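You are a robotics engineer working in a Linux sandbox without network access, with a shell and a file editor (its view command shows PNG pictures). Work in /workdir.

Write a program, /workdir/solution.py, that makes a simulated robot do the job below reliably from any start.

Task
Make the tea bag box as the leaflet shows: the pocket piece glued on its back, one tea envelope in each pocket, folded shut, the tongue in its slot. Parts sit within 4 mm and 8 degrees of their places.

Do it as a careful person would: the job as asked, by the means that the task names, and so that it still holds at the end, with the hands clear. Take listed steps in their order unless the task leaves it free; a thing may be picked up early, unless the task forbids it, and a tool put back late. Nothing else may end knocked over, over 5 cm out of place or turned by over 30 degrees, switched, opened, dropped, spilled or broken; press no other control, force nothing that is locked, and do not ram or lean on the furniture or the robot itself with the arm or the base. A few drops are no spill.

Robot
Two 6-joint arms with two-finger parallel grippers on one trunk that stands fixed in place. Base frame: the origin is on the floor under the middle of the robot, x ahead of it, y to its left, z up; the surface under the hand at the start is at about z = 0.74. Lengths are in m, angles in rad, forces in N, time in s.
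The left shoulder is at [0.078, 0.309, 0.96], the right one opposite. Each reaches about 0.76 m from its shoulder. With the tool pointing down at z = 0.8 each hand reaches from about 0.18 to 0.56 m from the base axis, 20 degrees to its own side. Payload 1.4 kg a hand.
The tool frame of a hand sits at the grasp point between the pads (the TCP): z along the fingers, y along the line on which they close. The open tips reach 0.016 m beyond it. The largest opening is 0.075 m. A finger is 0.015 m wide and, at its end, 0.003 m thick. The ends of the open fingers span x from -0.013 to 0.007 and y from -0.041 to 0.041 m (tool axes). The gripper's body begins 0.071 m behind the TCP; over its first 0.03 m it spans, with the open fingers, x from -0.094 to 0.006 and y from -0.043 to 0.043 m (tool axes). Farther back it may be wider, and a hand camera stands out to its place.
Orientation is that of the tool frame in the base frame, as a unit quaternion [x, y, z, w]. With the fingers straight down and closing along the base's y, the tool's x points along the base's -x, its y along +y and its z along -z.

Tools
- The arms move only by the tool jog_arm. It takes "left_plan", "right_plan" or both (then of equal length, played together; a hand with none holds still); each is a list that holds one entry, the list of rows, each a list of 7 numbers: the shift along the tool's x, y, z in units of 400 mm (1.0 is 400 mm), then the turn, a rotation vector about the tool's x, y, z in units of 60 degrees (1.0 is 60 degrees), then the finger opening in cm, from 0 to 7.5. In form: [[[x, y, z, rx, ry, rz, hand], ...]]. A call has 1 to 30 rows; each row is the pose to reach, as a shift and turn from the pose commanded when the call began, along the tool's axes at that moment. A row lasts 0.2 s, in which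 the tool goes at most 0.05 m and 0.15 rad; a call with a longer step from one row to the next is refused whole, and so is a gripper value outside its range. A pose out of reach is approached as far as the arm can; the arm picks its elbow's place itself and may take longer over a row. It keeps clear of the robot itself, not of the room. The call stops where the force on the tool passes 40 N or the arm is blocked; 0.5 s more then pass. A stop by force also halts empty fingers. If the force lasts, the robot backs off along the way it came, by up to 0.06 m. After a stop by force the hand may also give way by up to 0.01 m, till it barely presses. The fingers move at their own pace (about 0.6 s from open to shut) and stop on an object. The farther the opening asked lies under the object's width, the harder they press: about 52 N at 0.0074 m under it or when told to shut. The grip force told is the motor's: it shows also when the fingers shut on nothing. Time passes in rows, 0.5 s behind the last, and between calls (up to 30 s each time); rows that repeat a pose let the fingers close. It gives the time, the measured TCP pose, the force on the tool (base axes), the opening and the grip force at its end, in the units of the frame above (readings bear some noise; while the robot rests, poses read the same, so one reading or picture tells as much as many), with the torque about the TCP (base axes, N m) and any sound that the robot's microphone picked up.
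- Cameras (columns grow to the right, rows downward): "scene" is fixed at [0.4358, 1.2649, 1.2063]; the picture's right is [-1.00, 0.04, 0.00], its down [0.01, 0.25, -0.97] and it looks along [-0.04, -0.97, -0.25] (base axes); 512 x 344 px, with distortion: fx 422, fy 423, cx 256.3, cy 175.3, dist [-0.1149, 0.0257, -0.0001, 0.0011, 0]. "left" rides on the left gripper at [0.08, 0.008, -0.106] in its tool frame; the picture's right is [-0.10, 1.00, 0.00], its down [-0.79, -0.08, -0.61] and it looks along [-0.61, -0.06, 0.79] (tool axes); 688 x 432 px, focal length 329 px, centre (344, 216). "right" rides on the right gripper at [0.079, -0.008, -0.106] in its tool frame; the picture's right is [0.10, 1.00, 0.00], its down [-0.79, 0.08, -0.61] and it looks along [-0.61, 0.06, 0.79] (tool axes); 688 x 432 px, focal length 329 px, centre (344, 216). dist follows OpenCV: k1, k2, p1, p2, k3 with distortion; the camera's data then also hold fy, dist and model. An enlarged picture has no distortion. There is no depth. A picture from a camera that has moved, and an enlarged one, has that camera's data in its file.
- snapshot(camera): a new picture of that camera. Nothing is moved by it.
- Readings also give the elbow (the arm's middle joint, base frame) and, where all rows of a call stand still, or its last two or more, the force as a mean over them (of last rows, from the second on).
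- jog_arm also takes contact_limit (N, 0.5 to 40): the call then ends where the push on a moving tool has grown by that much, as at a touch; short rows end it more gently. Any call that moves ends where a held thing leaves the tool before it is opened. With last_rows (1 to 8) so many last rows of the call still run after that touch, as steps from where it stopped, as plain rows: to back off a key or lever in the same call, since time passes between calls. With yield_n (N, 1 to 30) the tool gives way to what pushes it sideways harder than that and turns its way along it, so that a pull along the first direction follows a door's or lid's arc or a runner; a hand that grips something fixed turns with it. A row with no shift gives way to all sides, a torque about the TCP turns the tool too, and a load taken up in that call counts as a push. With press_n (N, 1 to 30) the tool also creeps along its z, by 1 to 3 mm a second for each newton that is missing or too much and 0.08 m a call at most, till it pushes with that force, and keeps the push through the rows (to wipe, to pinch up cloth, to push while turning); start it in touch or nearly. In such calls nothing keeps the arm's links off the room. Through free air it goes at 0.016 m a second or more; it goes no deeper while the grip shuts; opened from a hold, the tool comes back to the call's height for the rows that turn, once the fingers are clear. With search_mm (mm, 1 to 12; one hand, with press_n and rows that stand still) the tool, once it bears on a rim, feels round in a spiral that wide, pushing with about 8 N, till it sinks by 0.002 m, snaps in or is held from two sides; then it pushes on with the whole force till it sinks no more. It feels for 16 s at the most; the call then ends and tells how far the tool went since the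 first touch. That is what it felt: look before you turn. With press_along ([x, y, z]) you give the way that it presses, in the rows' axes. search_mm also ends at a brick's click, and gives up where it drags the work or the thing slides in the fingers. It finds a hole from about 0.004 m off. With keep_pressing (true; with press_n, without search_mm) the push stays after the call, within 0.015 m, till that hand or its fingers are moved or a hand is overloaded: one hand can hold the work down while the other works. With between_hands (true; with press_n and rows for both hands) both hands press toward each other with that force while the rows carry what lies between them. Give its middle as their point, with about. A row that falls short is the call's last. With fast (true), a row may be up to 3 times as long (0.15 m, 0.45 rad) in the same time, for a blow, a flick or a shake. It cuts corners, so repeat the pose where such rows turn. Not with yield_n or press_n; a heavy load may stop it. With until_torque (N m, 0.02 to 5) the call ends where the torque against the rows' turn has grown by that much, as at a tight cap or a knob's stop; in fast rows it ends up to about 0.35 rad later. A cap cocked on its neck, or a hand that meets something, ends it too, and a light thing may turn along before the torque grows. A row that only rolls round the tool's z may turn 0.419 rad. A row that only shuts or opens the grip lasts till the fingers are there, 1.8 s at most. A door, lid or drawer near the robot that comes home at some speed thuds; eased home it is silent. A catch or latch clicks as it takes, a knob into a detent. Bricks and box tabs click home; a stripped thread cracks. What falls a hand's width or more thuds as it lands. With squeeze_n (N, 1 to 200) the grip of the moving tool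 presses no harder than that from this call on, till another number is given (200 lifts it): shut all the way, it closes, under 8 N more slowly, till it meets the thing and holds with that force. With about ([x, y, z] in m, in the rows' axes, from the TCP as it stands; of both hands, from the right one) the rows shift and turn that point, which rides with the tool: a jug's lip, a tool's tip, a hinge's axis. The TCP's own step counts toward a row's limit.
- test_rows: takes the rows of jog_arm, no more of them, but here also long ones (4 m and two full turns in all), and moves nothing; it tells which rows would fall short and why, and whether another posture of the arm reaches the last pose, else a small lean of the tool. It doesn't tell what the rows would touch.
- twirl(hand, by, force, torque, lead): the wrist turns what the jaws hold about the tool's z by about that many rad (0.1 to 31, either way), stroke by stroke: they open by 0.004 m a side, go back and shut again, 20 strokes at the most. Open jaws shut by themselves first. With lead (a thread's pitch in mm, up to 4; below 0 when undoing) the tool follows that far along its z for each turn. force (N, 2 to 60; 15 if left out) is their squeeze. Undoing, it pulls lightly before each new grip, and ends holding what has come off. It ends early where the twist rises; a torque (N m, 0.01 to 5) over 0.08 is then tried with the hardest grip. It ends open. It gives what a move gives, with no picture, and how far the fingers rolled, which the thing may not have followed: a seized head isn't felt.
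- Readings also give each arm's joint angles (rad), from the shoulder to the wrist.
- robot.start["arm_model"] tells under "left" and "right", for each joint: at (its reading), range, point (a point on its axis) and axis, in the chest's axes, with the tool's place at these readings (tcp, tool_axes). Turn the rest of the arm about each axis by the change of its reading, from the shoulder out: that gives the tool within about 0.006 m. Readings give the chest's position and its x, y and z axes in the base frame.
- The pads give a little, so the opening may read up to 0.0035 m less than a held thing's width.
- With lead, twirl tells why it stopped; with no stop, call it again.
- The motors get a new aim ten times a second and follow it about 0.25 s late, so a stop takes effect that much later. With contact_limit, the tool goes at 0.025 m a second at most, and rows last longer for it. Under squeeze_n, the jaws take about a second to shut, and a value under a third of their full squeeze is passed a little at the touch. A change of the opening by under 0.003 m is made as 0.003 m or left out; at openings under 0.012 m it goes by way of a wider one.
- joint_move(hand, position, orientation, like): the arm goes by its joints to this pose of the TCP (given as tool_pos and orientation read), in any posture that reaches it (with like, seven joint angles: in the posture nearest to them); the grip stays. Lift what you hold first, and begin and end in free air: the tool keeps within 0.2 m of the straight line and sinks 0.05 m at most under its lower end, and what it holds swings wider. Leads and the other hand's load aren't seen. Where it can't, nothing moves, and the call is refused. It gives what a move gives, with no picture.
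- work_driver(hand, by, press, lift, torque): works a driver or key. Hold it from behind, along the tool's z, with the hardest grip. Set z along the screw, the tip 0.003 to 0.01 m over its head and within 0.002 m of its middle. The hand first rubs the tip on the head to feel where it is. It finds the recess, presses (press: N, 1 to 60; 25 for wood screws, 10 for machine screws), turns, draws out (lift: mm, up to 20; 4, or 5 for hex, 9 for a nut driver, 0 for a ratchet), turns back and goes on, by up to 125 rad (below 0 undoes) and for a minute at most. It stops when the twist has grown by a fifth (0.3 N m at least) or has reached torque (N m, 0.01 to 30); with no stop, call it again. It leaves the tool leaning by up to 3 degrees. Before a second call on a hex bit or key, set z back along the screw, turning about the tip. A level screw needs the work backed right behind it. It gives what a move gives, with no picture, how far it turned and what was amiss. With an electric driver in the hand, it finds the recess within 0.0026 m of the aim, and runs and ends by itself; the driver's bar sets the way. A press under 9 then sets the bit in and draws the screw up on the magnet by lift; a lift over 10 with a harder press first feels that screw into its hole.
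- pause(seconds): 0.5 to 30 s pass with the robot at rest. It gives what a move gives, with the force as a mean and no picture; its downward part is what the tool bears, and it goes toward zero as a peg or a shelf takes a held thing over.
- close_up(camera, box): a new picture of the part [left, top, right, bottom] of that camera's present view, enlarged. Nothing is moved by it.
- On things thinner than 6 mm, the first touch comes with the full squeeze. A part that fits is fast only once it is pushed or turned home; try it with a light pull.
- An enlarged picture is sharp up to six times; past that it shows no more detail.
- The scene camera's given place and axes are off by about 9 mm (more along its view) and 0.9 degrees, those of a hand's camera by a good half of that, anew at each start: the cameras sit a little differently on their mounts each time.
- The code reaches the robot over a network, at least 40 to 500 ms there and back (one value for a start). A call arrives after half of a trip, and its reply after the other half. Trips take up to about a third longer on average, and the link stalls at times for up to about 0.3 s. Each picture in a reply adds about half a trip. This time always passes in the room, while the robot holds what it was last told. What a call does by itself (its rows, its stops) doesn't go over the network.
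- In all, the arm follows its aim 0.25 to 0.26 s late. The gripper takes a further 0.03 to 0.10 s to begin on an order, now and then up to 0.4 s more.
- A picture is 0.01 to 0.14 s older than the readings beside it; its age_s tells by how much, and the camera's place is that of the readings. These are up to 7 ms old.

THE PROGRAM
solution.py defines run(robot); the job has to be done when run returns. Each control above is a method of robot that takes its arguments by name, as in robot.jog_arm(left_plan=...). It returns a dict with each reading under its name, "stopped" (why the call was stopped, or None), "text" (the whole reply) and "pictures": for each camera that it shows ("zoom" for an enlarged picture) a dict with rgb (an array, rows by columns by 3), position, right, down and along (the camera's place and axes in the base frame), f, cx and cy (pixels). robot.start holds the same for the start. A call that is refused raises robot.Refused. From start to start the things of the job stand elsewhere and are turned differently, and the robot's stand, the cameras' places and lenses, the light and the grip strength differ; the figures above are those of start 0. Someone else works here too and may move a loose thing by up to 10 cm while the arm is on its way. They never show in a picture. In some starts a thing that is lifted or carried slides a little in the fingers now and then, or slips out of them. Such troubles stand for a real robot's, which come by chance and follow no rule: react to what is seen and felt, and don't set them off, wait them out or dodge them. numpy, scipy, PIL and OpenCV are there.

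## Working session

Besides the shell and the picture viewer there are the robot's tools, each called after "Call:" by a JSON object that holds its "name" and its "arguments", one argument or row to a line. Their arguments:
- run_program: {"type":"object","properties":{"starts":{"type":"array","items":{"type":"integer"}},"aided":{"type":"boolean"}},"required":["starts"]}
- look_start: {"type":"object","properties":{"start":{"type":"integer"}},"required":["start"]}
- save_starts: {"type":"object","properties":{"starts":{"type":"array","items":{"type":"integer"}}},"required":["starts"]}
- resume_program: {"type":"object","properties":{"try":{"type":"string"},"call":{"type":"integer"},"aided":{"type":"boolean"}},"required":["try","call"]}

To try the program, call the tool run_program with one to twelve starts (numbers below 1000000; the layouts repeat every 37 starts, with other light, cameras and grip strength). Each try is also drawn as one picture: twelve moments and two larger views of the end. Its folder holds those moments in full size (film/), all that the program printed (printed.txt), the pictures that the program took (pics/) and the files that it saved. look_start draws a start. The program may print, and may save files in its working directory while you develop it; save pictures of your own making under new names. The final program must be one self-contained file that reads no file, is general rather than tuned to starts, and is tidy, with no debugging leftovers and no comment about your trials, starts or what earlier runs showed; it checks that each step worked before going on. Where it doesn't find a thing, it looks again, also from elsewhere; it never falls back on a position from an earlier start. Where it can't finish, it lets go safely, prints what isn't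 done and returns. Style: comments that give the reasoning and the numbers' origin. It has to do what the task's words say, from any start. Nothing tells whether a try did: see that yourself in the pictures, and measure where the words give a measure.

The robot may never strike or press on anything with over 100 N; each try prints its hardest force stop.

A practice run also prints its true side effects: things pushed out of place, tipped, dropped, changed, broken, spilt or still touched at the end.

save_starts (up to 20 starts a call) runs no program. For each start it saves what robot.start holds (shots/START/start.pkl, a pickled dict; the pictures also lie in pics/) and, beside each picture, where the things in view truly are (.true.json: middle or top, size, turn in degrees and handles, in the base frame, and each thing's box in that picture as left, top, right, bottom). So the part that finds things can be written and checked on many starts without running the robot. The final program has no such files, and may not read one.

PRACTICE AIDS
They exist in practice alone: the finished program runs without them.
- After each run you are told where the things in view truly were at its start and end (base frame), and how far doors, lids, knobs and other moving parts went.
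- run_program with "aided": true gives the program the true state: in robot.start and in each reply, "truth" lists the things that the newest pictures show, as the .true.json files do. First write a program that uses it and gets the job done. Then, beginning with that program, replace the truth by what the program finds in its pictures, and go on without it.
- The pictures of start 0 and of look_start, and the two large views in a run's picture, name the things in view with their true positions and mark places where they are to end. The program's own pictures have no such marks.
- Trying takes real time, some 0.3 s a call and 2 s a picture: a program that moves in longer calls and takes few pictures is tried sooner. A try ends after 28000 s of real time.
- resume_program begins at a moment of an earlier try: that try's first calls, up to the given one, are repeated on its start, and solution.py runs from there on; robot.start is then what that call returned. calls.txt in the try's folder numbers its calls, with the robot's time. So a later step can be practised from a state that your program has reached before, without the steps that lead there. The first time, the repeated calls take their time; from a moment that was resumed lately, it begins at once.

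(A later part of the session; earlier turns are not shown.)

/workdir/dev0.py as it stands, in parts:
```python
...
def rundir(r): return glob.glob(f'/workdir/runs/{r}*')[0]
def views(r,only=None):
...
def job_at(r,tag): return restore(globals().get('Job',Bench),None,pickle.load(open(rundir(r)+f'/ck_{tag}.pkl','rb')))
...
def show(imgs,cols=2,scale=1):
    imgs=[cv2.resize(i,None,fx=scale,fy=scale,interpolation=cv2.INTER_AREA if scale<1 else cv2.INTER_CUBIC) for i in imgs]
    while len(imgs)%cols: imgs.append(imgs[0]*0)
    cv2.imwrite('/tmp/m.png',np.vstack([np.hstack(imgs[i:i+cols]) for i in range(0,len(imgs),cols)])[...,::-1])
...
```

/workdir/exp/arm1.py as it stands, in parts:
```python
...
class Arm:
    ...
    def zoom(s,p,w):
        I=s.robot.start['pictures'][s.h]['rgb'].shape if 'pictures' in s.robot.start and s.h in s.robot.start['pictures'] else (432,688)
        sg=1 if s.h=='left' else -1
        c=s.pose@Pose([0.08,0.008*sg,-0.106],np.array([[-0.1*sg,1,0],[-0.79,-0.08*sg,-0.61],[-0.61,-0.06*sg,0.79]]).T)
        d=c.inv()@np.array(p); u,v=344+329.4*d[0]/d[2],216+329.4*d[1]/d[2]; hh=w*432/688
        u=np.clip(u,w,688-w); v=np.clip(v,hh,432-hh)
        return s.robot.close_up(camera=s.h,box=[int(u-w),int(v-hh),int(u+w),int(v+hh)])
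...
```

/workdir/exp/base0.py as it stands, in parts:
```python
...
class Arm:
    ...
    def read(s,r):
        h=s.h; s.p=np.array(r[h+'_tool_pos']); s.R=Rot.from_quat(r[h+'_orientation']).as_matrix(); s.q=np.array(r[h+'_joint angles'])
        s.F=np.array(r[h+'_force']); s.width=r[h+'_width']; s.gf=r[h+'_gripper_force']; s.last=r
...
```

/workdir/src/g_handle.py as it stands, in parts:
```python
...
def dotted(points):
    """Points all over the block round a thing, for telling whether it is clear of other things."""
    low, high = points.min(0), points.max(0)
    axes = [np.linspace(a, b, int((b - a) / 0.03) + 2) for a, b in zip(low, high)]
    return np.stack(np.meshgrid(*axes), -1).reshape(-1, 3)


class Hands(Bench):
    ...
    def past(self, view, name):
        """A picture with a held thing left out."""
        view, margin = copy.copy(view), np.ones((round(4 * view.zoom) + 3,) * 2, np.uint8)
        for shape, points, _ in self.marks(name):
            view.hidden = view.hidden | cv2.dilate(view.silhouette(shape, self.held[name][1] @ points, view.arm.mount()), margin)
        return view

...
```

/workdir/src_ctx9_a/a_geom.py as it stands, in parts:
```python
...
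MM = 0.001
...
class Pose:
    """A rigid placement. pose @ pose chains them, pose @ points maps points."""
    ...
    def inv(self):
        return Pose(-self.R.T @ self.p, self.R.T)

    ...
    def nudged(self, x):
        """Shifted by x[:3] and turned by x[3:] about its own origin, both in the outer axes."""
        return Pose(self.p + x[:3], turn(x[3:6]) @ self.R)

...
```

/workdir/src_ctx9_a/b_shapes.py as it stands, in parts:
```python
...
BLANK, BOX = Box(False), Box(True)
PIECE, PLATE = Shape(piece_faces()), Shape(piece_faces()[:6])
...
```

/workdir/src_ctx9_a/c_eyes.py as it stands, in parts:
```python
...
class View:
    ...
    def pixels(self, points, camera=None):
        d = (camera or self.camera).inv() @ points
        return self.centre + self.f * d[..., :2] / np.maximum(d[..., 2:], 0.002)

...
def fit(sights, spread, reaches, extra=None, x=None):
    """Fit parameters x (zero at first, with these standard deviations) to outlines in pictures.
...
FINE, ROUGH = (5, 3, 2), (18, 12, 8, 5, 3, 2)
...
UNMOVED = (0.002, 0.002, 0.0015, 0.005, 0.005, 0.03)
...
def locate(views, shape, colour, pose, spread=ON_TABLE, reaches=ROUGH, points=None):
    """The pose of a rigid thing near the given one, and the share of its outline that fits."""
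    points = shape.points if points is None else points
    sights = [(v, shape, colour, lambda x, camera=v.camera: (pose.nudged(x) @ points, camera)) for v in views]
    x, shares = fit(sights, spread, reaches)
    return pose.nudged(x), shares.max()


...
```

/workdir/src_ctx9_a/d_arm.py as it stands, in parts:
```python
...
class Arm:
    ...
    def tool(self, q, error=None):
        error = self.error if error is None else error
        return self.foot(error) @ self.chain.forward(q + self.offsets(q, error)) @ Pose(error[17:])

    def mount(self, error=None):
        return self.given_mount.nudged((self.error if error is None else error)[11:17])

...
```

View /tmp/m.png

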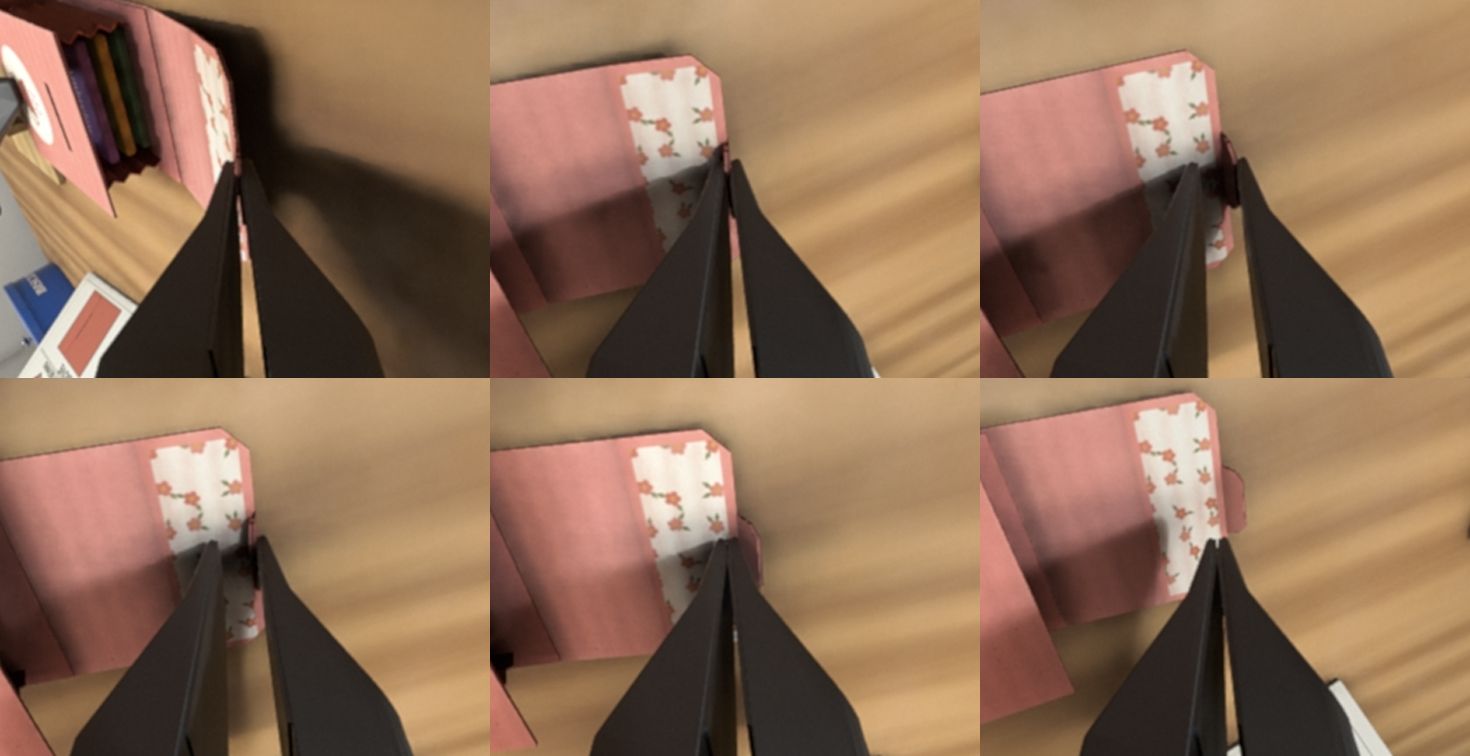

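```bash
cd /workdir && awk -F'[# ]' '$2>=167 && $2<=490' runs/068_start3/out.txt | cut -c1-180 | head -70; for s in 1 2 4; do grep home runs/068_start$s/out.txt | grep -v DONE | cut -c1-100; done
```

```text
#167 t266   sight piece 1.0 ([314.6 192.5 741.7] mm, [ -0.2   0.  123.1] deg) [ 1.49 -0.72 1.7 ]
#167 t266 DONE lay the pocket piece ready box=[497.  48. 741.]/-164.0/0 piece=[310. 191. 758.]/-147.0/0 envelope=[ 573. -210.  782.]/-97.0/90 envelope=[ 395. -188.  782.]/-97.0/90 
#167 t266 == checkpoint s2
#167 t266   ease take the bottle 2.2297
#170 t272   sight bottle 0.881 ([569.6 363.1 763.8] mm, [0.3 0.  0.4] deg) [-4.39 0.74 1.37]
#176 t279   sight bottle 0.791 ([569.8 362.3 764.1] mm, [0.3 0.1 0.4] deg) [ 0.16 -0.85 0.32]
#181 t289   shut on bottle 0.0289 10.9 [1.3 0.3 0.6]
#188 t297   held bottle 0.7049 ([42.6 -0.4 71.9] mm, [   0.1 -150.7   -0.1] deg) [-0.38 -0.4 1.74] [-0.29 -1.12 0.22]
#188 t297   sight hole 1.0 ([574.1 363.5 761.3] mm, [-0.   0.1  7. ] deg) [ 4.38 1.19 -2.86]
#191 t302   unmoved 8 0.7444
#191 t302   held bottle 0.6946 ([44.4 -0.1 75.1] mm, [   0.1 -151.2   -0.2] deg) [1.89 0.28 3.15] [ 0.03 -0.45 -0.03]
#191 t302   sight box 0.9832 ([503.   48.8 740.9] mm, [ -0.1  -0.1 105.9] deg) [-0.03 0.46 -0.57]
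#200 t313   lift 1.1596
#214 t330   unmoved -1 0.8606
#214 t330   sight box 0.9817 ([503.   48.9 741. ] mm, [  0.  -0. 106.] deg) [0.02 0.08 0.11]
#225 t343   lift 0.0855
#243 t366   unmoved 1 0.6867
#243 t366   sight hole 0.9474 ([574.6 363.5 759.7] mm, [0. 0. 7.] deg) [ 0.48 -0.03 -1.55]
#260 t385   home [0. 0. 0.] [ 0.42 -0.06 6.03] [1.4 0.9 7. ]
#273 t400   home [2. 0. 0.] [1.52 0.03 6.43] [1.3 0.6 6. ]
#285 t413   home [1.41 1.41 0. ] [0.7 1.87 6.76] [ 1.3 -0.2 5.5]
#299 t428   home [0. 2. 0.] [-0.1 1.87 5.99] [ 1.1 -0.6 7.3]
#311 t442   home [-1.41 1.41 0. ] [-1.77 2.18 6.34] [1.4 0. 5.5]
#324 t456   home [-2. 0. 0.] [-3.07 0.87 6.25] [2.3 0. 6.6]
#338 t471   home [-1.41 -1.41 0. ] [-0.31 -1.47 5.6 ] [0.4 0.5 7.5]
#353 t488   home [-0. -2. 0.] [-0.48 -2.18 5.85] [0. 1.2 7.4]
#366 t502   home [ 1.41 -1.41 0. ] [ 1.12 -2.4 6.52] [1.1 1.4 5.9]
#382 t519   home [4. 0. 0.] [11.99 1.36 4.56] [-3.5 0.3 6.9]
#396 t535   home [2.83 2.83 0. ] [2.89 2.26 5.66] [2.2 0.9 7.5]
#408 t548   home [0. 4. 0.] [-0.59 3.91 5.67] [ 1.2 -0.6 5.6]
#420 t562   home [-2.83 2.83 0. ] [-1.98 3.6 5.4 ] [2.1 0.6 5.7]
#434 t577   home [-4. 0. 0.] [-0.4 0.96 4.04] [-2.6 -0.3 7.2]
#448 t592   home [-2.83 -2.83 0. ] [-0.98 -2.28 5.47] [1.1 1.1 6.4]
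#459 t604   home [-0. -4. 0.] [-1.46 -4.1 5.89] [0.3 0.6 5.9]
#471 t617   home [ 2.83 -2.83 0. ] [11.42 -1.42 9.49] [2.8 0.9 5.7]
#471 t617 TROUBLE spread the glue the bottle does not go into its holder box=[497.  48. 741.]/-164.0/0 piece=[310. 191. 758.]/-147.0/0 envelope=[ 573. -210.  782.]/-97.0/90 envelop
#480 t629   spot right box 0.8768 ([503.7  46.6 742.8] mm, [ -0.2  -0.5 105.9] deg)
#484 t636   unmoved 2 0.2311
#484 t636   held bottle 0.7881 ([78.6  0.4 41.9] mm, [   0.2 -115.3    0.3] deg) [ 34.12 0.55 -33.21] [-0.31 35.86 0.26]
#484 t636   sight box 0.989 ([503.7  48.1 740.6] mm, [ -0.   -0.1 105.7] deg) [ 0.03 1.52 -2.25]
#488 t642   unmoved 0 0.9698
#488 t642   sight box 0.0 ([503.7  48.1 741.5] mm, [  0.    0.  105.7] deg) [0. 0. 0.93]
#488 t642 TROUBLE spread the glue the box is not where it was box=[497.  48. 741.]/-164.0/0 piece=[310. 191. 758.]/-147.0/0 envelope=[ 573. -210.  782.]/-97.0/90 envelope=[ 395. -1
#233 t406   home [0. 0. 0.] [-0.33 -0.26 11.87] [-1.4 -0.7 6.2]
#236 t410   home [2. 0. 0.] [ 2.2 0.45 11.77] [-2.2 0.3 5.6]
#243 t418   home [1.41 1.41 0. ] [ 1.5 1.94 10.97] [-0.6 0. 7.2]
#259 t438   home [0. 2. 0.] [-0.04 1.15 1.04] [-1.4 -0.4 7.7]
#257 t337   home [0. 0. 0.] [ 9.15 -0.75 8.25] [-0.2 -0.1 6. ]
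#276 t353   home [2. 0. 0.] [ 7.79 -1.52 -1.28] [-1. -0.2 5.9]
#345 t430   home [0. 0. 0.] [ 1.73 -1.41 9.92] [-0.6 0.5 6.5]
#361 t443   home [2. 0. 0.] [ 1.14 -0.44 -0.12] [-0.1 -0.3 7. ]
#242 t312   home [0. 0. 0.] [ 0.94 -0.56 11.06] [ 0.1 -0.6 5.5]
#248 t316   home [2. 0. 0.] [ 4.72 -0.27 10.64] [-0.9 -0.6 6.2]
#266 t330   home [1.41 1.41 0. ] [5.66 2.28 0.23] [-1.1 -0.8 6.5]
```

```bash
cd /workdir && for r in 062_start0 068_start1 068_start2 068_start4; do echo == $r; grep -E 'gauge|line up|blank [01]|PIECE OFF|shut on piece|held piece' runs/$r/out.txt | cut -c1-170 | tail -9; done; cat t34.py; ls runs | tail -22 | tr '\n' ' '
```

```text
== 062_start0
#353 t457   shut on piece 0.0677 8.0 [ 0.5 0.7 -0.5]
#357 t462   held piece 0.9424 ([11.6 -0.2 22.1] mm, [   0.1 -169.7    0.6] deg) [-3.37 -0.19 1.74] [-0.03 -1.69 -0.1 ]
#358 t462   gauge [0.93 0.8 ] [0.08 0.02 0.19] [ 0.23 -0.17 0.03]
#370 t477   blank 1.0 [-0.07 0.86 -0.77]
#370 t477   line up 0 [ 0.83 0.82 -0.45 -0.43] [ 0.19 -1.05 8.75] [8.66 8.57 8.84 8.93]
#379 t489   blank 1.0 [ 0.09 0. -0.15]
#379 t489   line up 3 [-0.18 -0.18 -0.22 -0.22] [-0.2 -1.16 7.78] [7.78 7.79 7.79 7.77]
#385 t496 PIECE OFFSET 0.84 cam [-89.85 -4.18 206.96] u -0.375 yaw 0.2387 [6.21 3.5 ]
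== 068_start1
#292 t489   held piece 0.8974 ([-5.7 -0.4 26.9] mm, [-179.     0.1   18. ] deg) [ 0.32 -0.44 2.59] [ 0.1 -0.43 -0.01]
#293 t489   gauge [0.88 0.72] [-0.31 -0.02 0.68] [ 0.11 -0.38 0.13]
#302 t505   blank 0.9496 [ 0.44 -1.35 -0.31]
#302 t505   line up 0 [-1.32 -1.32 -1.46 -1.45] [-1.39 0.73 7.69] [8.03 7.47 7.36 7.91]
#308 t514   blank 0.9583 [0.09 0.05 0.12]
#308 t514   line up 1 [0.42 0.42 0.27 0.27] [ 0.35 -0.37 6.65] [6.68 6.68 6.62 6.63]
#313 t521   blank 0.9664 [-0. -0.02 0.12]
#313 t521   line up 2 [ 0.04 0.04 -0.28 -0.27] [-0.12 -0.35 7.6 ] [7.58 7.67 7.62 7.53]
#320 t532 PIECE OFFSET 0.82 cam [-28.7 -90.95 174.63] u -0.375 yaw 0.1432 [3.4 2.41]
== 068_start2
#148 t217   shut on piece 0.0678 7.5 [-0.1 -0.3 0.8]
#152 t225   held piece 1.0 ([-22.6  -0.4  30.8] mm, [-154.6    0.3  -92. ] deg) [ 0.79 -0.43 -0.66] [ 0.13 -1.79 -0.15]
#384 t471   shut on piece 0.0674 10.6 [-0.4 1. 2.8]
#388 t476   held piece 0.8934 ([16.9 -0.5 21.8] mm, [  -0.4 -169.5    0.3] deg) [ 0.91 -0.47 1.59] [-0.18 -1.49 -0.06]
#389 t476   gauge [0.9 0.72] [0.26 0.02 0.27] [-0.08 0.38 -0.01]
#400 t492   blank 1.0 [-0.31 -0.33 0.03]
#400 t492   line up 0 [-0.17 -0.17 -0.07 -0.07] [-0.12 0.28 7.02] [7.68 7.68 6.36 6.36]
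#407 t499 PIECE OFFSET 0.83 cam [-89.86 4.14 208.15] u 1.075 yaw -0.4297 [8.82 8.7 ]
== 068_start4
#139 t211   held piece 0.9679 ([-22.6  -0.3  29.9] mm, [153.7  -0.6  93.6] deg) [ 0.78 -0.35 -1.48] [-0.05 -2.7 -0.41]
#291 t358   shut on piece 0.0679 7.3 [ 0.1 -1.7 3.9]
#295 t362   held piece 0.9112 ([15.2 -0.3 21.5] mm, [  -0.1 -168.5    0.8] deg) [-0.63 -0.3 1.45] [-0.33 -0.55 0.04]
#296 t362   gauge [0.93 0.58] [-0.07 -0. 0.17] [0.24 0.03 0.03]
#305 t371   blank 1.0 [ 1.07 0.62 -0.23]
#305 t371   line up 0 [-1.87 -1.87 -2.14 -2.14] [-2. -0.56 8.22] [7.94 7.97 8.5 8.47]
#312 t379   blank 1.0 [-0.46 -0.2 -0.16]
#312 t379   line up 2 [0.1 0.1 0.24 0.24] [ 0.17 -0.09 7.53] [7.63 7.55 7.44 7.51]
#318 t384 PIECE OFFSET 0.82 cam [-93.4 9.88 197.88] u 1.125 yaw -0.3342 [4.85 6.24]
exec(open('dev0.py').read())
V=views('061_start7'); job=job_at('060_start7','h3'); box0=job.where['box']; held=job.held['piece'][1]
def edge(z,P,u,w,vs,sgn):
    o=[]
    for vv in vs:
        us=np.arange(-6,6,.05); px=z.pixels(P@(np.array([[(u+d,y,w) for d in us] for y in vv]).reshape(-1,3)*MM))
        g=gaussian_filter1d(map_coordinates(z.rgb[...,0].astype(float),[px[:,1],px[:,0]],order=1).reshape(len(vv),-1).mean(0),2,order=1); o+=[us[np.argmax(sgn*g)]]
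    return np.array(o)
def blank(n,h):
    job.held['piece']=('left',h); vs=[job.past(V[k],'piece') for k in (n,n+1)]
    b=locate(vs[:1],BLANK,'card',box0,UNMOVED)[0]
    for _ in range(2): b,share=locate(vs,BLANK,'card',b,[0.003]*3+[0.015]*3,ROUGH[1:])
    return b
def fromload(a):
    A=dotted(PIECE.points); B=a.load; R=Rotation.align_vectors(B-B.mean(0),A-A.mean(0))[0].as_matrix(); return Pose(B.mean(0)-R@A.mean(0),R)
VS=(range(-30,-20),range(20,30))
for g,a,b in ((None,325,330),(340,357,362),(372,391,396),(406,425,430),(440,458,463),(472,492,497),(506,524,529)):
    if g:
        view,zoom=V[g],V[g+1]; h=fromload(zoom.arm); camera=view.arm.mount()
        x,sh=fit([(v,shape,'card',lambda x,shape=shape:(h.nudged(x)@shape.points,camera)) for v,shape in((view,PIECE),(zoom,PLATE))],[.002]*3+[.02]*3,ROUGH[1:]); held=h.nudged(x)
    B=blank(a,held); W=V[a].arm.tool(V[a].q)@held; P=B.inv()@W; B2=blank(b,V[b].arm.tool(V[b].q).inv()@B)
    e0=edge(V[a+2],W,44.5,35.6,VS,-1); e1=edge(V[b+2],B2,44.5,35.6,VS,-1); p0=edge(V[a+2],W,44.5,1.2,((-37,-36.5,-36),(36,36.5,37)),-1); p1=edge(V[b+2],B2,44.5,1.2,((-37,-36.5,-36),(36,36.5,37)),-1)
    print(P,'grip u %.0f'%(held.inv().p[0]/MM),'strip in hand',e0,'plate',p0,'| after',e1,p1,'shift %.2f'%(e1.mean()-P.p[0]/MM), 'twitch',(V[b].arm.tool(V[b].q).p-V[a].arm.tool(V[a].q).p)@B.R/MM)
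052_start0 053_start0 054_start0 055_start0 056_start0 057_start0 058_start0 059_start17 059_start7 060_start7 061_start7 062_start0 063_start0 064_start0 065_start0 066_start0 067_start0 068_start1 068_start2 068_start3 068_start4 069_start0 
```

```bash
cd /workdir && python3 t34.py 2>&1 | cut -c1-250; for r in 057_start0 058_start0 059_start17 059_start7 060_start7; do echo == $r; grep -E 'PIECE OFF|edge|EDGE|line up|drop' runs/$r/out.txt | cut -c1-150 | tail -8; done
```

```text
([-3.8 -0.3  5.8] mm, [ 0.  -0.5  0.2] deg) grip u 11 strip in hand [-0.4 -0.4] plate [0.1  0.15] | after [-2.7  -2.75] [-2.6  -2.65] shift 1.03 twitch [ 0.17 -0.1  -0.01]
([ 0.3 -1.   6.8] mm, [-0.3 -0.1  0.2] deg) grip u 9 strip in hand [-0.65 -0.55] plate [0.15 0.15] | after [1.5 1.2] [1.7  1.25] shift 1.02 twitch [ 0.33 -0.14 -0.24]
([-4.8 -0.6  7.3] mm, [ 0.1 -0.8 -0. ] deg) grip u 8 strip in hand [-0.65 -0.5 ] plate [0.1  0.15] | after [-4.   -4.15] [-3.85 -4.05] shift 0.69 twitch [-0.04 -0.06 -0.36]
([-0.1 -1.7  2.1] mm, [ 0.4 -9.2  0.6] deg) grip u 7 strip in hand [4.2  5.45] plate [-0.5 -3.8] | after [-2.2 -2. ] [-2.15 -1.95] shift -2.02 twitch [-0.09 -0.42 -1.11]
([ 2.  -2.   0.5] mm, [-0.3 -0.2 -0. ] deg) grip u 5 strip in hand [-0.1 -0. ] plate [0.05 0.15] | after [2.4  2.35] [2.45 2.4 ] shift 0.37 twitch [ 0.57 -0.37  0.39]
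([ 0.3 -0.8  1.5] mm, [-0.3 -0.2  0.3] deg) grip u 1 strip in hand [-0.1  -0.05] plate [0.1 0.1] | after [1.3 1. ] [1.4 1. ] shift 0.86 twitch [ 1.41 -0.59 -1.65]
([-1.  -1.5  3.4] mm, [-0.5  0.   0.1] deg) grip u -1 strip in hand [0.55 0.7 ] plate [-0.15 -0.1 ] | after [-0.65 -1.1 ] [-0.45 -1.1 ] shift 0.09 twitch [ 0.85 -0.95 -3.27]
== 057_start0
#379 t488   line up 3 [0.3 0.3 0.45 0.45] [0.37 1.29 7.28] [7.18 7.2 7.38 7.36]
#386 t497   line up 5 [-0.4 -0.4 -0.53 -0.53] [-0.47 -0.28 6.22] [6.19 6.23 6.26 6.21]
#392 t504   line up 6 [-0.27 -0.27 -0.44 -0.44] [-0.36 -0.47 7.45] [7.4 7.41 7.5 7.49]
#397 t509   line up 7 [-0.58 -0.58 -0.55 -0.55] [-0.56 -0.14 6.65] [6.65 6.67 6.64 6.62]
#402 t514   line up 8 [-0.38 -0.38 -0.35 -0.35] [-0.36 -0.4 7.26] [7.21 7.19 7.31 7.33]
#406 t516 EDGE 0 [-0.6 12.66 -0.55 15.44]
#411 t520 EDGE 1 [-1.2 15.44 -1.15 16.95]
#420 t529 PIECE OFFSET 0.9892 [-0.7 4.65 -0.75 4.15] 
== 058_start0
== 059_start17
#198 t276 PIECE OFFSET 0.85 cam [-92.18 15.38 205.01] u -0.7 yaw 0.0 [2.35 3.41]
#245 t335 PIECE OFFSET 0.84 cam [-91.97 13.11 205.58] u 0.775 yaw 0.2387 [2.17 3.15]
#292 t394 PIECE OFFSET 0.85 cam [-91.49 15.86 206.18] u -0.125 yaw 0.3342 [2.61 3.16]
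#337 t452 PIECE OFFSET 0.84 cam [-93.38 11.37 204.16] u -1.4 yaw 0.191 [2.78 4.02]
== 059_start7
== 060_start7
#205 t319 PIECE OFFSET 0.81 cam [ -84.88 -125.49 139.62] u 1.275 yaw -1.0027 [8.13 3.2 ]
#246 t373 PIECE OFFSET 0.81 cam [ -79.93 -124.96 144.41] u -1.1 yaw -2.0054 [0.19 0.26]
#288 t429 PIECE OFFSET 0.8 cam [ -86.02 -124.87 141.01] u -2.4 yaw 0.0 [8.51 2.73]
#331 t484 PIECE OFFSET 0.82 cam [ -81.07 -124.9 142.79] u -2.925 yaw -0.2387 [8.16 2.79]
```

```bash
cd /workdir && cat > t45.py <<'E'
exec(open('dev0.py').read())
ims=[]
for r,ns in (('062_start0',(357,358,378,379)),('068_start2',(388,389,399,400)),('068_start4',(295,296,311,312))):
    V=views(r,set(ns)); ims+=[V[n].rgb for n in ns[1:]]
show(ims,3,0.7)
E
python3 t45.py
```

```text
(no output)
```

View /tmp/m.png

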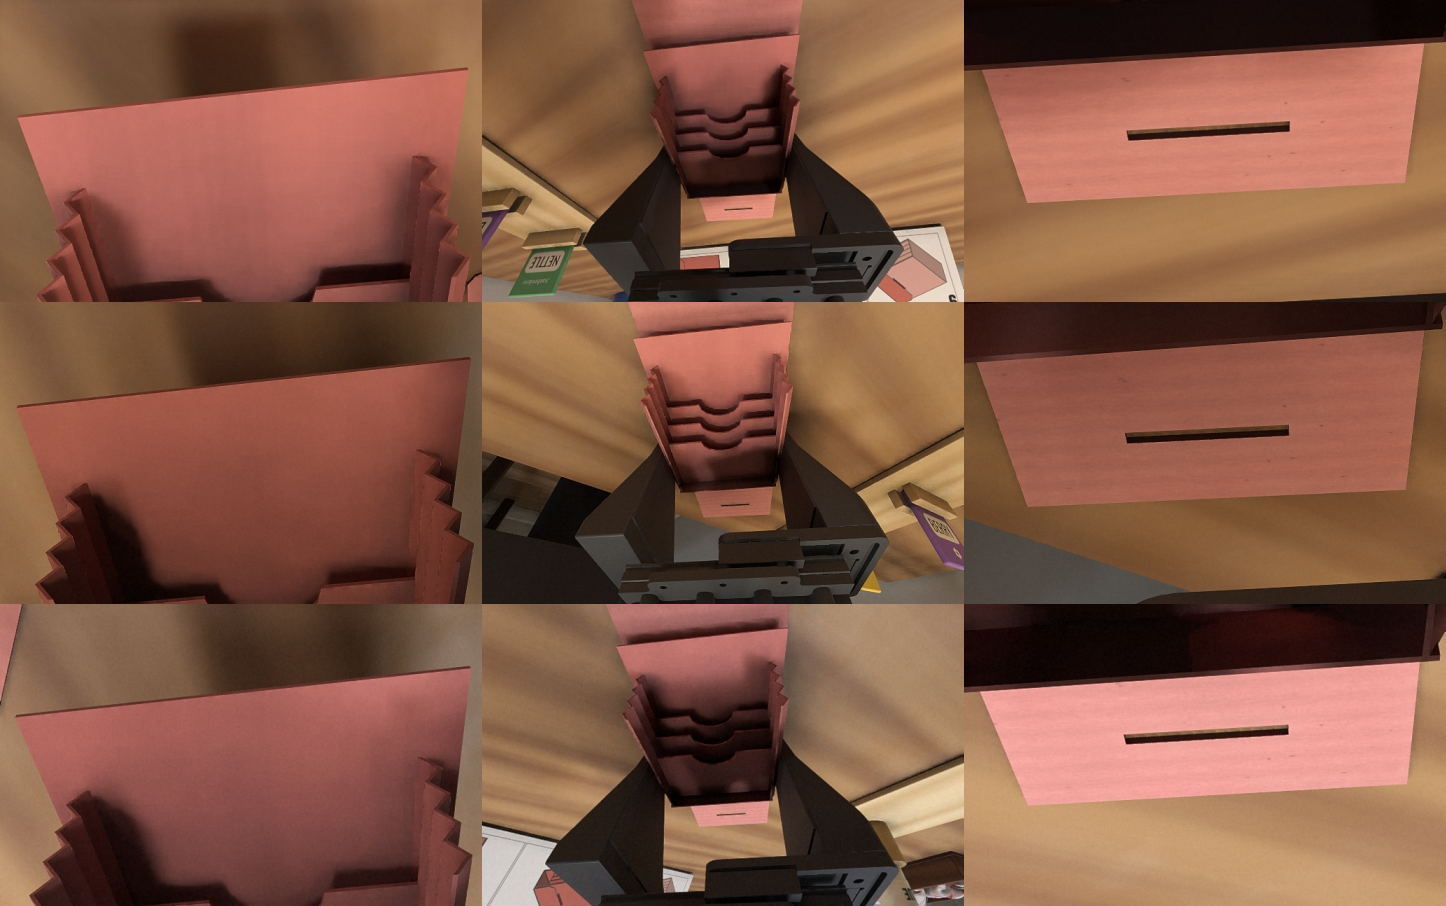

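```bash
cd /workdir && for r in 057_start0 058_start0 059_start17; do echo == $r; grep -v -E ' spot | view | sight |  ease |unmoved|^    |  hover|   (left|right) ' runs/$r/out.txt | cut -c1-165 | tail -32 | grep -v ' blank '; done; sed -n '/^def main/,$p' runs/059_start17/solution.py
```

```text
== 057_start0
#333 t434   dots [np.float64(1.0), np.float64(1.0)]
#351 t455   shut on piece 0.0677 8.0 [-0.8 0.1 2.4]
#355 t460   held piece 0.943 ([12.2 -0.2 21.5] mm, [   0.2 -169.6    0.1] deg) [-3.1 -0.24 1.82] [-0.09 -1.68 0.14]
#356 t460   gauge [0.95 0.81] [ 0.1 -0.01 0.12] [ 0.18 -0.15 0.04]
#365 t472   line up 0 [1.61 1.61 1.07 1.07] [ 1.34 -1.73 8.53] [8.36 8.29 8.71 8.78]
#373 t482   line up 2 [-0.01 -0.01 -0.29 -0.29] [-0.15 -0.59 8.88] [8.57 8.87 9.19 8.89]
#379 t488   line up 3 [0.3 0.3 0.45 0.45] [0.37 1.29 7.28] [7.18 7.2 7.38 7.36]
#386 t497   line up 5 [-0.4 -0.4 -0.53 -0.53] [-0.47 -0.28 6.22] [6.19 6.23 6.26 6.21]
#392 t504   line up 6 [-0.27 -0.27 -0.44 -0.44] [-0.36 -0.47 7.45] [7.4 7.41 7.5 7.49]
#397 t509   line up 7 [-0.58 -0.58 -0.55 -0.55] [-0.56 -0.14 6.65] [6.65 6.67 6.64 6.62]
#402 t514   line up 8 [-0.38 -0.38 -0.35 -0.35] [-0.36 -0.4 7.26] [7.21 7.19 7.31 7.33]
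#406 t516 EDGE 0 [-0.6 12.66 -0.55 15.44]
#411 t520 EDGE 1 [-1.2 15.44 -1.15 16.95]
#413 t523 == checkpoint piece
#417 t529 topview
#420 t529 PIECE OFFSET 0.9892 [-0.7 4.65 -0.75 4.15] 
#420 t529 == checkpoint piece2
#420 t529 end cpu 3.1355
== 058_start0
#328 t436 DROP 4 8 9.9 7.5 grip u 10.9172 ([ 0.6 -0.   3.6] mm, [0.3 0.2 0.2] deg) [ 0.1 -0.25] shift [-0.65 -0.9 ] arm [-1.84 0.93 -3.02]
#332 t442   shut on piece 0.0677 8.1 [ 2.8 -2.9 1.7]
#337 t449   held piece 0.9895 ([12.7 -0.8 24.7] mm, [  -0.1 -175.5   -2.2] deg) [-0.11 -0.77 0.64] [ 0.13 -1.46 -0.55]
#338 t449   gauge [0.99 0.79] [-0.2 0.02 0.39] [ 0.04 -0.32 -0.01]
#361 t474 DROP 4 8 8.0 7.5 grip u 10.604 ([0.1 0.  4.2] mm, [ 0.2 -0.1  0.3] deg) [-0.65 -1. ] shift [-0.5 -0.6] arm [-0.12 0.25 -0.13]
#365 t480   shut on piece 0.0677 10.2 [ 2.6 -1.9 2.9]
#370 t487   held piece 0.9634 ([13.2 -1.  26.3] mm, [  -0.7 -177.4   -2.6] deg) [ 0.19 -0.98 0.73] [ 0.28 -1.77 -0.39]
#371 t487   gauge [0.95 0.81] [-0.21 0.07 0.53] [ 0.1 -0.28 0.03]
#395 t513 DROP 7 3 6.1 7.5 grip u 11.9222 ([0.1 1.2 6.9] mm, [ 0.2 -0.1  0.1] deg) [-0.6 -0.65] shift [-0.4 -0.6] arm [ 0.87 -0.23 -0.5 ]
#400 t520   shut on piece 0.0677 7.1 [-1.7 1.8 -0.9]
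#405 t527   held piece 0.9424 ([13.3 -1.1 28.7] mm, [  -0.9 -179.6   -2.8] deg) [-0.5 -1.11 0.85] [ 0.16 -2.19 0.01]
#406 t527   gauge [0.94 0.8 ] [-0.19 0.01 0.47] [ 0.01 -0.33 0.02]
#421 t550    !! ['heard: crack']
#434 t559 DROP 7 30 26.4 7.5 grip u 13.0858 ([0.5 0.1 7.7] mm, [-0.1  0.   0. ] deg) [-0.15 -0.4 ] shift [-0.75 -0.6 ] arm [-0.13 0.11 0.01]
#439 t567   shut on piece 0.0562 9.3 [ 2.9 -2.7 2.7]
#439 t567 CRASH Traceback (most recent call last):
  File "solution.py", line 1998, in run
  File "solution.py", line 2036, in main
  File "solution.py", line 1218, in close_on
<run_path>.Trouble: the fingers have missed the piece

#439 t567 end cpu 6.6192
== 059_start17
#192 t270 DROP ([ 0.4 -0.6  7.2] mm, [ 0.  -0.   0.1] deg) [-1.15 -0.8 ]
#198 t276 PIECE OFFSET 0.85 cam [-92.18 15.38 205.01] u -0.7 yaw 0.0 [2.35 3.41]
#207 t289   shut on piece 0.0677 9.6 [ 0.2 -0.2 -1.1]
#212 t298   held piece 0.9215 ([14.7 -0.  19.8] mm, [   0.3 -167.8    0.4] deg) [-2.44 -0.02 2.15] [-0.51 -0.17 0.21]
#213 t298   gauge [0.87 0.68] [ 0.25 0.18 -0.26] [0.42 0.15 0.02]
#220 t309   held piece 0.6042 ([15.5 -0.  21.8] mm, [   0.3 -169.7   -0.4] deg) [ 0.61 -0.19 2.3 ] [ 0.14 -2.05 -0.06]
#239 t329 DROP ([0.7 0.3 6.9] mm, [ 0.2 -0.1 -0.1] deg) [0.45 0.45]
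#245 t335 PIECE OFFSET 0.84 cam [-91.97 13.11 205.58] u 0.775 yaw 0.2387 [2.17 3.15]
#254 t347   shut on piece 0.0677 9.9 [-1.3 0.6 0.8]
#259 t356   held piece 0.8413 ([12.9 -0.1 26.3] mm, [  -0.2 -170.     0.2] deg) [-3.56 -0.05 6.91] [-0.24 -2.27 -0.24]
#260 t356   gauge [0.83 0.72] [0.04 0.05 0.04] [ 0.28 -0.13 0. ]
#286 t387 DROP ([ 0.6 -1.1  4.9] mm, [ 0.2 -0.1 -0. ] deg) [-0.35 -0.3 ]
#292 t394 PIECE OFFSET 0.85 cam [-91.49 15.86 206.18] u -0.125 yaw 0.3342 [2.61 3.16]
#300 t406   shut on piece 0.0674 11.8 [-0.2 -0.4 1.2]
#304 t414   held piece 0.873 ([13.8 -0.2 21.9] mm, [  -0.4 -167.7    0.5] deg) [-2.27 -0.24 2.91] [-0.73 -0.11 -0.22]
#305 t414   gauge [0.83 0.7 ] [ 0.16 0.18 -0.14] [ 0.45 -0.01 -0.05]
#310 t423   held piece 0.6218 ([14.3 -0.  24.7] mm, [  -0.4 -169.4   -0.3] deg) [0.35 0.05 3. ] [ 0.08 -1.73 0.02]
#330 t444 DROP ([-0.7  0.7  7.9] mm, [-0.  -0.3  0.2] deg) [-1.65 -1.65]
#337 t452 PIECE OFFSET 0.84 cam [-93.38 11.37 204.16] u -1.4 yaw 0.191 [2.78 4.02]
#337 t452 end cpu 26.3431
def main(job):
    self=job; arm=job.left
    if not CHECKPOINT:
        job.survey(); ck(job,'cal'); job.park(job.right); job.lay_piece(); ck(job,'laid')
    self.sight(self.close_look(arm, "box"), "box")
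    usable = self.placing_grips()
    grip = self.approach(arm, "piece", lambda: first_good(usable, lambda g: self.grip_ease(arm, "piece", self.where["piece"], g), "take the piece"), 0.04)
    arm.creep(self.where["piece"] @ grip, step=0.01)
    self.close_on(arm, "piece"); aside=arm.goal.shifted(Z*.08); arm.go(arm.goal.shifted(Z*.02)); note('GRIP',grip)
    for i in range(4):
        self.room.travel(arm,aside); self.gauge_piece(); self.hover("piece","box",lambda:self.where["box"],((.02,.004),))
        for k in range(4):
            arm.alight(self.tool_for("piece", self.where["box"].shifted(Z*7*MM)))
            if k==0: self.gauge_blank(self.look(arm))
        self.gauge_blank(self.look(arm)); P=self.where['box'].inv()@arm.pose@self.held['piece'][1]; box=self.where['box']
        arm.fingers(7.5); note('DROP',P,edge(job,1) if grip.R[0,0]<0 else '')
        self.let_go('piece',None,.04); topview(job)
        if i==3: break
        self.room.travel(arm,box@grip@back(.05)); arm.creep(box@grip,step=.01); self.where['piece']=box; self.close_on(arm,'piece'); arm.go(arm.goal.shifted(Z*.02))
```

```bash
cd /workdir && cat > t46.py <<'E'
exec(open('dev0.py').read())
for r,tag,ns in (('057_start0','piece',(406,)),('062_start0','piece',(379,)),('068_start1','s4',(313,)),('068_start2','s4',(400,)),('068_start4','s4',(312,)),('059_start17','laid',(187,234,281,325))):
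    lg=pickle.load(open(rundir(r)+'/log.pkl','rb')); box=job_at(r,tag).where['box']
    for n0 in ns:
        L=[(n,name,kw,rep) for n,name,kw,rep in lg['log'] if n0-5<=n<=n0+5 and 'left_tool_pos' in rep]
        k=[i for i,l in enumerate(L) if l[3]['left_width']>.07][0]; p0=np.array(L[k-1][3]['left_tool_pos']); R0=Rotation.from_quat(L[k-1][3]['left_orientation'])
        print(r)
        for n,name,kw,rep in L[k-3:k+2]:
            print('  ',n,name,rep['time'],(np.array(rep['left_tool_pos'])-p0)@box.R/MM,np.degrees((Rotation.from_quat(rep['left_orientation'])*R0.inv()).as_rotvec()@box.R),rep['left_width'],rep['left_gripper_force'],np.array(rep['left_force'])@box.R)
E
python3 t46.py
```

```text
057_start0
   407 jog_arm 518.6 [ 1.07  0.54 -0.2 ] [-0.49  0.11 -0.16] 0.0745 0.1 [0.09 0.27 1.4 ]
   408 pause 519.8 [ 1.07  0.54 -0.3 ] [-0.49  0.11 -0.16] 0.0745 0.1 [-0.36 -0.4   1.1 ]
062_start0
   375 jog_arm 486.7 [ 0.13 -0.04  0.2 ] [-0.11 -0.03 -0.01] 0.0677 7.8 [ 0.22 -0.    0.9 ]
   376 pause 487.9 [0.09 0.04 0.1 ] [-0.11 -0.03 -0.01] 0.0677 8.1 [-0.54 -1.39  0.2 ]
   377 pause 489.1 [0. 0. 0.] [0. 0. 0.] 0.0677 8.4 [0.36 0.63 0.7 ]
   380 jog_arm 491.1 [ 0.    0.45 -1.2 ] [-0.03  0.11 -0.  ] 0.0745 0.1 [-1.07  0.13  0.9 ]
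   381 jog_arm 492.6 [-7.33  1.7  34.1 ] [-0.03  0.11 -0.  ] 0.0745 0.0 [-0.09 -0.49 -0.9 ]
068_start1
   309 jog_arm 517.7 [-0.21  0.09  0.2 ] [-0.01 -0.   -0.11] 0.0677 8.5 [ 0.14  0.91 -0.3 ]
   310 pause 519.4 [-0.14  0.01  0.1 ] [0. 0. 0.] 0.0677 8.2 [ 0.43  1.03 -0.1 ]
   311 pause 520.9 [0. 0. 0.] [0. 0. 0.] 0.0677 8.5 [-0.02 -0.28  0.5 ]
   314 jog_arm 524.1 [ 0.02  0.28 -0.2 ] [ 0.13 -0.07 -0.23] 0.0747 0.1 [0.97 0.56 0.6 ]
   315 jog_arm 526.0 [ 7.85 -0.25 36.4 ] [ 0.07  0.04 -0.37] 0.0747 0.0 [-3.16 -0.47 -0.4 ]
068_start2
   396 jog_arm 489.7 [0.  0.  0.1] [0. 0. 0.] 0.0674 10.6 [ 0.59 -1.12 -0.1 ]
   397 pause 490.8 [0.  0.  0.1] [0. 0. 0.] 0.0674 10.5 [ 0.12 -1.77  0.3 ]
   398 pause 492.0 [0. 0. 0.] [0. 0. 0.] 0.0674 10.1 [ 0.37 -0.63  0.3 ]
   401 jog_arm 493.6 [ 0.21  0.08 -1.  ] [ 0.24 -0.1  -0.34] 0.075 0.0 [0.54 0.86 0.6 ]
   402 jog_arm 495.0 [-6.44  0.19 36.2 ] [ 0.31 -0.25 -0.33] 0.075 0.1 [-0.5  0.2 -1.8]
068_start4
   308 jog_arm 376.6 [ 0.08 -0.06  0.2 ] [0. 0. 0.] 0.0679 7.7 [-0.47  0.21  1.2 ]
   309 pause 377.7 [0.  0.  0.1] [0. 0. 0.] 0.0679 7.7 [-0.36  0.01 -0.2 ]
   310 pause 378.7 [0. 0. 0.] [0. 0. 0.] 0.0679 8.1 [-0.62  0.68  0.3 ]
   313 jog_arm 380.2 [-0.25  0.17  0.  ] [ 0.06  0.11 -0.25] 0.0751 0.1 [-0.18 -0.61  1.7 ]
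   314 jog_arm 381.6 [-7.31  0.73 34.9 ] [ 0.22  0.18 -0.34] 0.0751 0.2 [ 0.72 -0.02 -0.9 ]
059_start17
   183 jog_arm 264.7 [0. 0. 0.] [0. 0. 0.] 0.0676 12.3 [-0.88 -1.97  0.2 ]
   184 pause 265.9 [0. 0. 0.] [0. 0. 0.] 0.0676 11.7 [-0.15 -1.2   0.4 ]
   185 pause 267.0 [0. 0. 0.] [0. 0. 0.] 0.0676 12.0 [-1.57 -1.84  0.2 ]
   188 jog_arm 268.9 [-0.11 -0.3  -1.3 ] [ 0.09 -0.1  -0.23] 0.0746 0.0 [0.94 0.86 0.3 ]
   189 pause 270.0 [-0.21 -0.29 -1.4 ] [ 0.09 -0.1  -0.23] 0.0746 0.0 [ 0.71  0.27 -0.6 ]
059_start17
   230 jog_arm 323.5 [0. 0. 0.] [0. 0. 0.] 0.0677 9.1 [-1.27 -1.65 -0.2 ]
   231 pause 324.7 [0.  0.  0.1] [0. 0. 0.] 0.0677 9.6 [-0.99 -2.26  0.8 ]
   232 pause 325.8 [0. 0. 0.] [0. 0. 0.] 0.0677 9.9 [-0.3  -0.09  1.1 ]
   235 jog_arm 327.7 [ 0.09 -0.2   0.  ] [0. 0. 0.] 0.075 0.0 [-0.05 -1.2   0.1 ]
   236 pause 328.8 [ 0.09 -0.2   0.  ] [0. 0. 0.] 0.075 0.0 [-0.4  -0.08 -0.2 ]
059_start17
   277 jog_arm 382.2 [ 0.1 -0.   0.1] [0. 0. 0.] 0.0677 10.3 [ 0.55  1.28 -0.2 ]
   278 pause 383.3 [0.  0.  0.1] [0. 0. 0.] 0.0677 10.1 [1.11 0.16 0.6 ]
   279 pause 384.5 [0. 0. 0.] [0. 0. 0.] 0.0677 9.9 [0.62 0.48 0.7 ]
   282 jog_arm 386.2 [1.16 1.35 1.  ] [-0.07 -0.08 -0.16] 0.0746 0.0 [ 0.28 -0.61 -0.4 ]
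   283 pause 387.4 [1.15 1.25 0.9 ] [-0.07 -0.08 -0.16] 0.0746 0.0 [-0.55 -1.18  0.3 ]
059_start17
   321 jog_arm 439.0 [0.1 0.1 0.1] [0. 0. 0.] 0.0674 11.4 [ 0.83  0.67 -0.8 ]
   322 pause 440.1 [0.  0.  0.1] [0. 0. 0.] 0.0674 11.4 [-0.3   0.01  0.3 ]
   323 pause 441.3 [0. 0. 0.] [0. 0. 0.] 0.0674 11.9 [-0.09  0.3   0.  ]
   326 jog_arm 443.0 [ 1.12  0.36 -0.1 ] [ 0.17 -0.01 -0.15] 0.0745 0.1 [-2.03 -3.12  0.8 ]
   327 pause 444.2 [ 1.12  0.36 -0.1 ] [ 0.17 -0.01 -0.15] 0.0745 0.0 [-1.99 -2.12  1.  ]
```

```bash
cd /workdir && cat > t47.py <<'E'
exec(open('dev0.py').read())
def fromload(a):
    A=dotted(PIECE.points); B=a.load; R=Rotation.align_vectors(B-B.mean(0),A-A.mean(0))[0].as_matrix(); return Pose(B.mean(0)-R@A.mean(0),R)
def prof(z,P,u,w,vv,cam=None,r=3):
    us=np.arange(-r,r,.05); px=z.pixels(P@(np.array([[(u+d,y,w) for d in us] for y in vv]).reshape(-1,3)*MM),cam)
    return us,map_coordinates(z.rgb[...,0].astype(float),[px[:,1],px[:,0]],order=1).reshape(len(vv),-1).mean(0)
def edge(z,P,u,w,sgn,cam=None):
    o=[]
    for vv in (np.arange(-30,-10,.5),np.arange(10,30,.5)):
        us,p=prof(z,P,u,w,vv,cam); o+=[us[np.argmax(sgn*gaussian_filter1d(p,3,order=1))]]
    return np.array(o)
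C=[('057_start0','piece',355,402,-.72),('062_start0','piece',357,379,-.375),('068_start2','s4',388,400,1.075),('068_start4','s4',295,312,1.125),
   ('059_start17','laid',None,187,-.7),('059_start17','laid',None,234,.775),('059_start17','laid',None,281,-.125),('059_start17','laid',None,325,-1.4)]
for r,tag,g,n,res in C:
    job=job_at(r,tag); lg=pickle.load(open(rundir(r)+'/log.pkl','rb'))
    if g is None:
        vs=[v for v in lg['views'] if v['n']<n-1]; G=[int(l[1:].split()[0]) for l in open(rundir(r)+'/out.txt') if '  gauge' in l and int(l[1:].split()[0])<n]; g=G[-1]-1
    V=views(r,{g,g+1,n-1,n}); view,zoom=V[g],V[g+1]; h=fromload(zoom.arm); camera=view.arm.mount()
    x,sh=fit([(v,shape,'card',lambda x,shape=shape:(h.nudged(x)@shape.points,camera)) for v,shape in((view,PIECE),(zoom,PLATE))],[.002]*3+[.02]*3,ROUGH[1:]); held=h.nudged(x)
    job.held['piece']=('left',held); vs=[job.past(V[k],'piece') for k in (n-1,n)]
    b=locate(vs[:1],BLANK,'card',job.where['box'],UNMOVED)[0]
    for _ in range(3): b,share=locate(vs,BLANK,'card',b,[0.003]*3+[0.015]*3,ROUGH[1:])
    P=b.inv()@V[n-1].arm.tool(V[n-1].q)@held
    print(r,n,P,'shift %.2f'%(res-P.p[0]/MM),'edge gauge-zoom',edge(zoom,held,-44.5,1.2,1,camera),'gauge',edge(view,held,-44.5,1.2,1,camera),'hover',edge(V[n-1],held,-44.5,1.2,1,camera),'far gauge',edge(view,held,44.5,35.6,1,camera),'far hover',edge(V[n-1],held,44.5,35.6,1,camera),edge(V[n],held,44.5,35.6,1,camera))
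E
python3 t47.py | cut -c1-260
```

```text
057_start0 402 ([-0.3 -0.1  6.8] mm, [-0.  -0.3 -0. ] deg) shift -0.41 edge gauge-zoom [-0.05 -0.05] gauge [-0.05 -0.1 ] hover [-0.1 -0.1] far gauge [-2.05 -1.75] far hover [-0.9  -0.65] [-0.75 -0.5 ]
062_start0 379 ([ 0.7 -0.7  7.6] mm, [-0.  0.  0.] deg) shift -1.06 edge gauge-zoom [-0.05 -0.05] gauge [-0.05 -0.1 ] hover [-0.1 -0.1] far gauge [-1.9 -1.6] far hover [-0.75 -0.55] [-0.6  -0.45]
068_start2 400 ([ 1.5 -1.4  7.4] mm, [-1.  -0.2 -0.2] deg) shift -0.46 edge gauge-zoom [-0.05 -0.05] gauge [-0.05 -0.1 ] hover [-0.15 -0.1 ] far gauge [0.5  0.05] far hover [-0.7  0.1] [0.55 0.2 ]
068_start4 312 ([ 1.8 -0.7  6.9] mm, [-0.   0.  -0.2] deg) shift -0.70 edge gauge-zoom [-0.35 -0.35] gauge [-0.35 -0.4 ] hover [-0.45 -0.4 ] far gauge [0.55 0.15] far hover [0.6  0.15] [0.65 0.3 ]
059_start17 187 ([ 0.  -1.8  7.3] mm, [0.1 0.1 0.2] deg) shift -0.72 edge gauge-zoom [-0.3 -0.1] gauge [-0.2 -0.3] hover [-0.45 -0.3 ] far gauge [1.3  1.35] far hover [1.35 1.45] [2.05 2.1 ]
059_start17 234 ([ 0.8 -0.8  9.4] mm, [ 0.3  2.  -0. ] deg) shift -0.04 edge gauge-zoom [-0.25 -0.1 ] gauge [-0.15 -0.3 ] hover [-1.6 -1.7] far gauge [1.6 1.8] far hover [-0.45 -0.5 ] [0.3 0.3]
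059_start17 281 ([ 0.5 -2.5  5. ] mm, [0.2 0.1 0.1] deg) shift -0.59 edge gauge-zoom [-0.25 -0.1 ] gauge [-0.15 -0.35] hover [-0.35 -0.25] far gauge [0.95 1.4 ] far hover [1.1 1.4] [1.85 2.05]
059_start17 325 ([-1.2 -0.8 11.3] mm, [0.1 1.5 0.3] deg) shift -0.15 edge gauge-zoom [-0.25 -0.1 ] gauge [-0.15 -0.3 ] hover [-1.8  -1.65] far gauge [1.45 1.55] far hover [-1.65 -1.5 ] [-0.85 -0.65]
```

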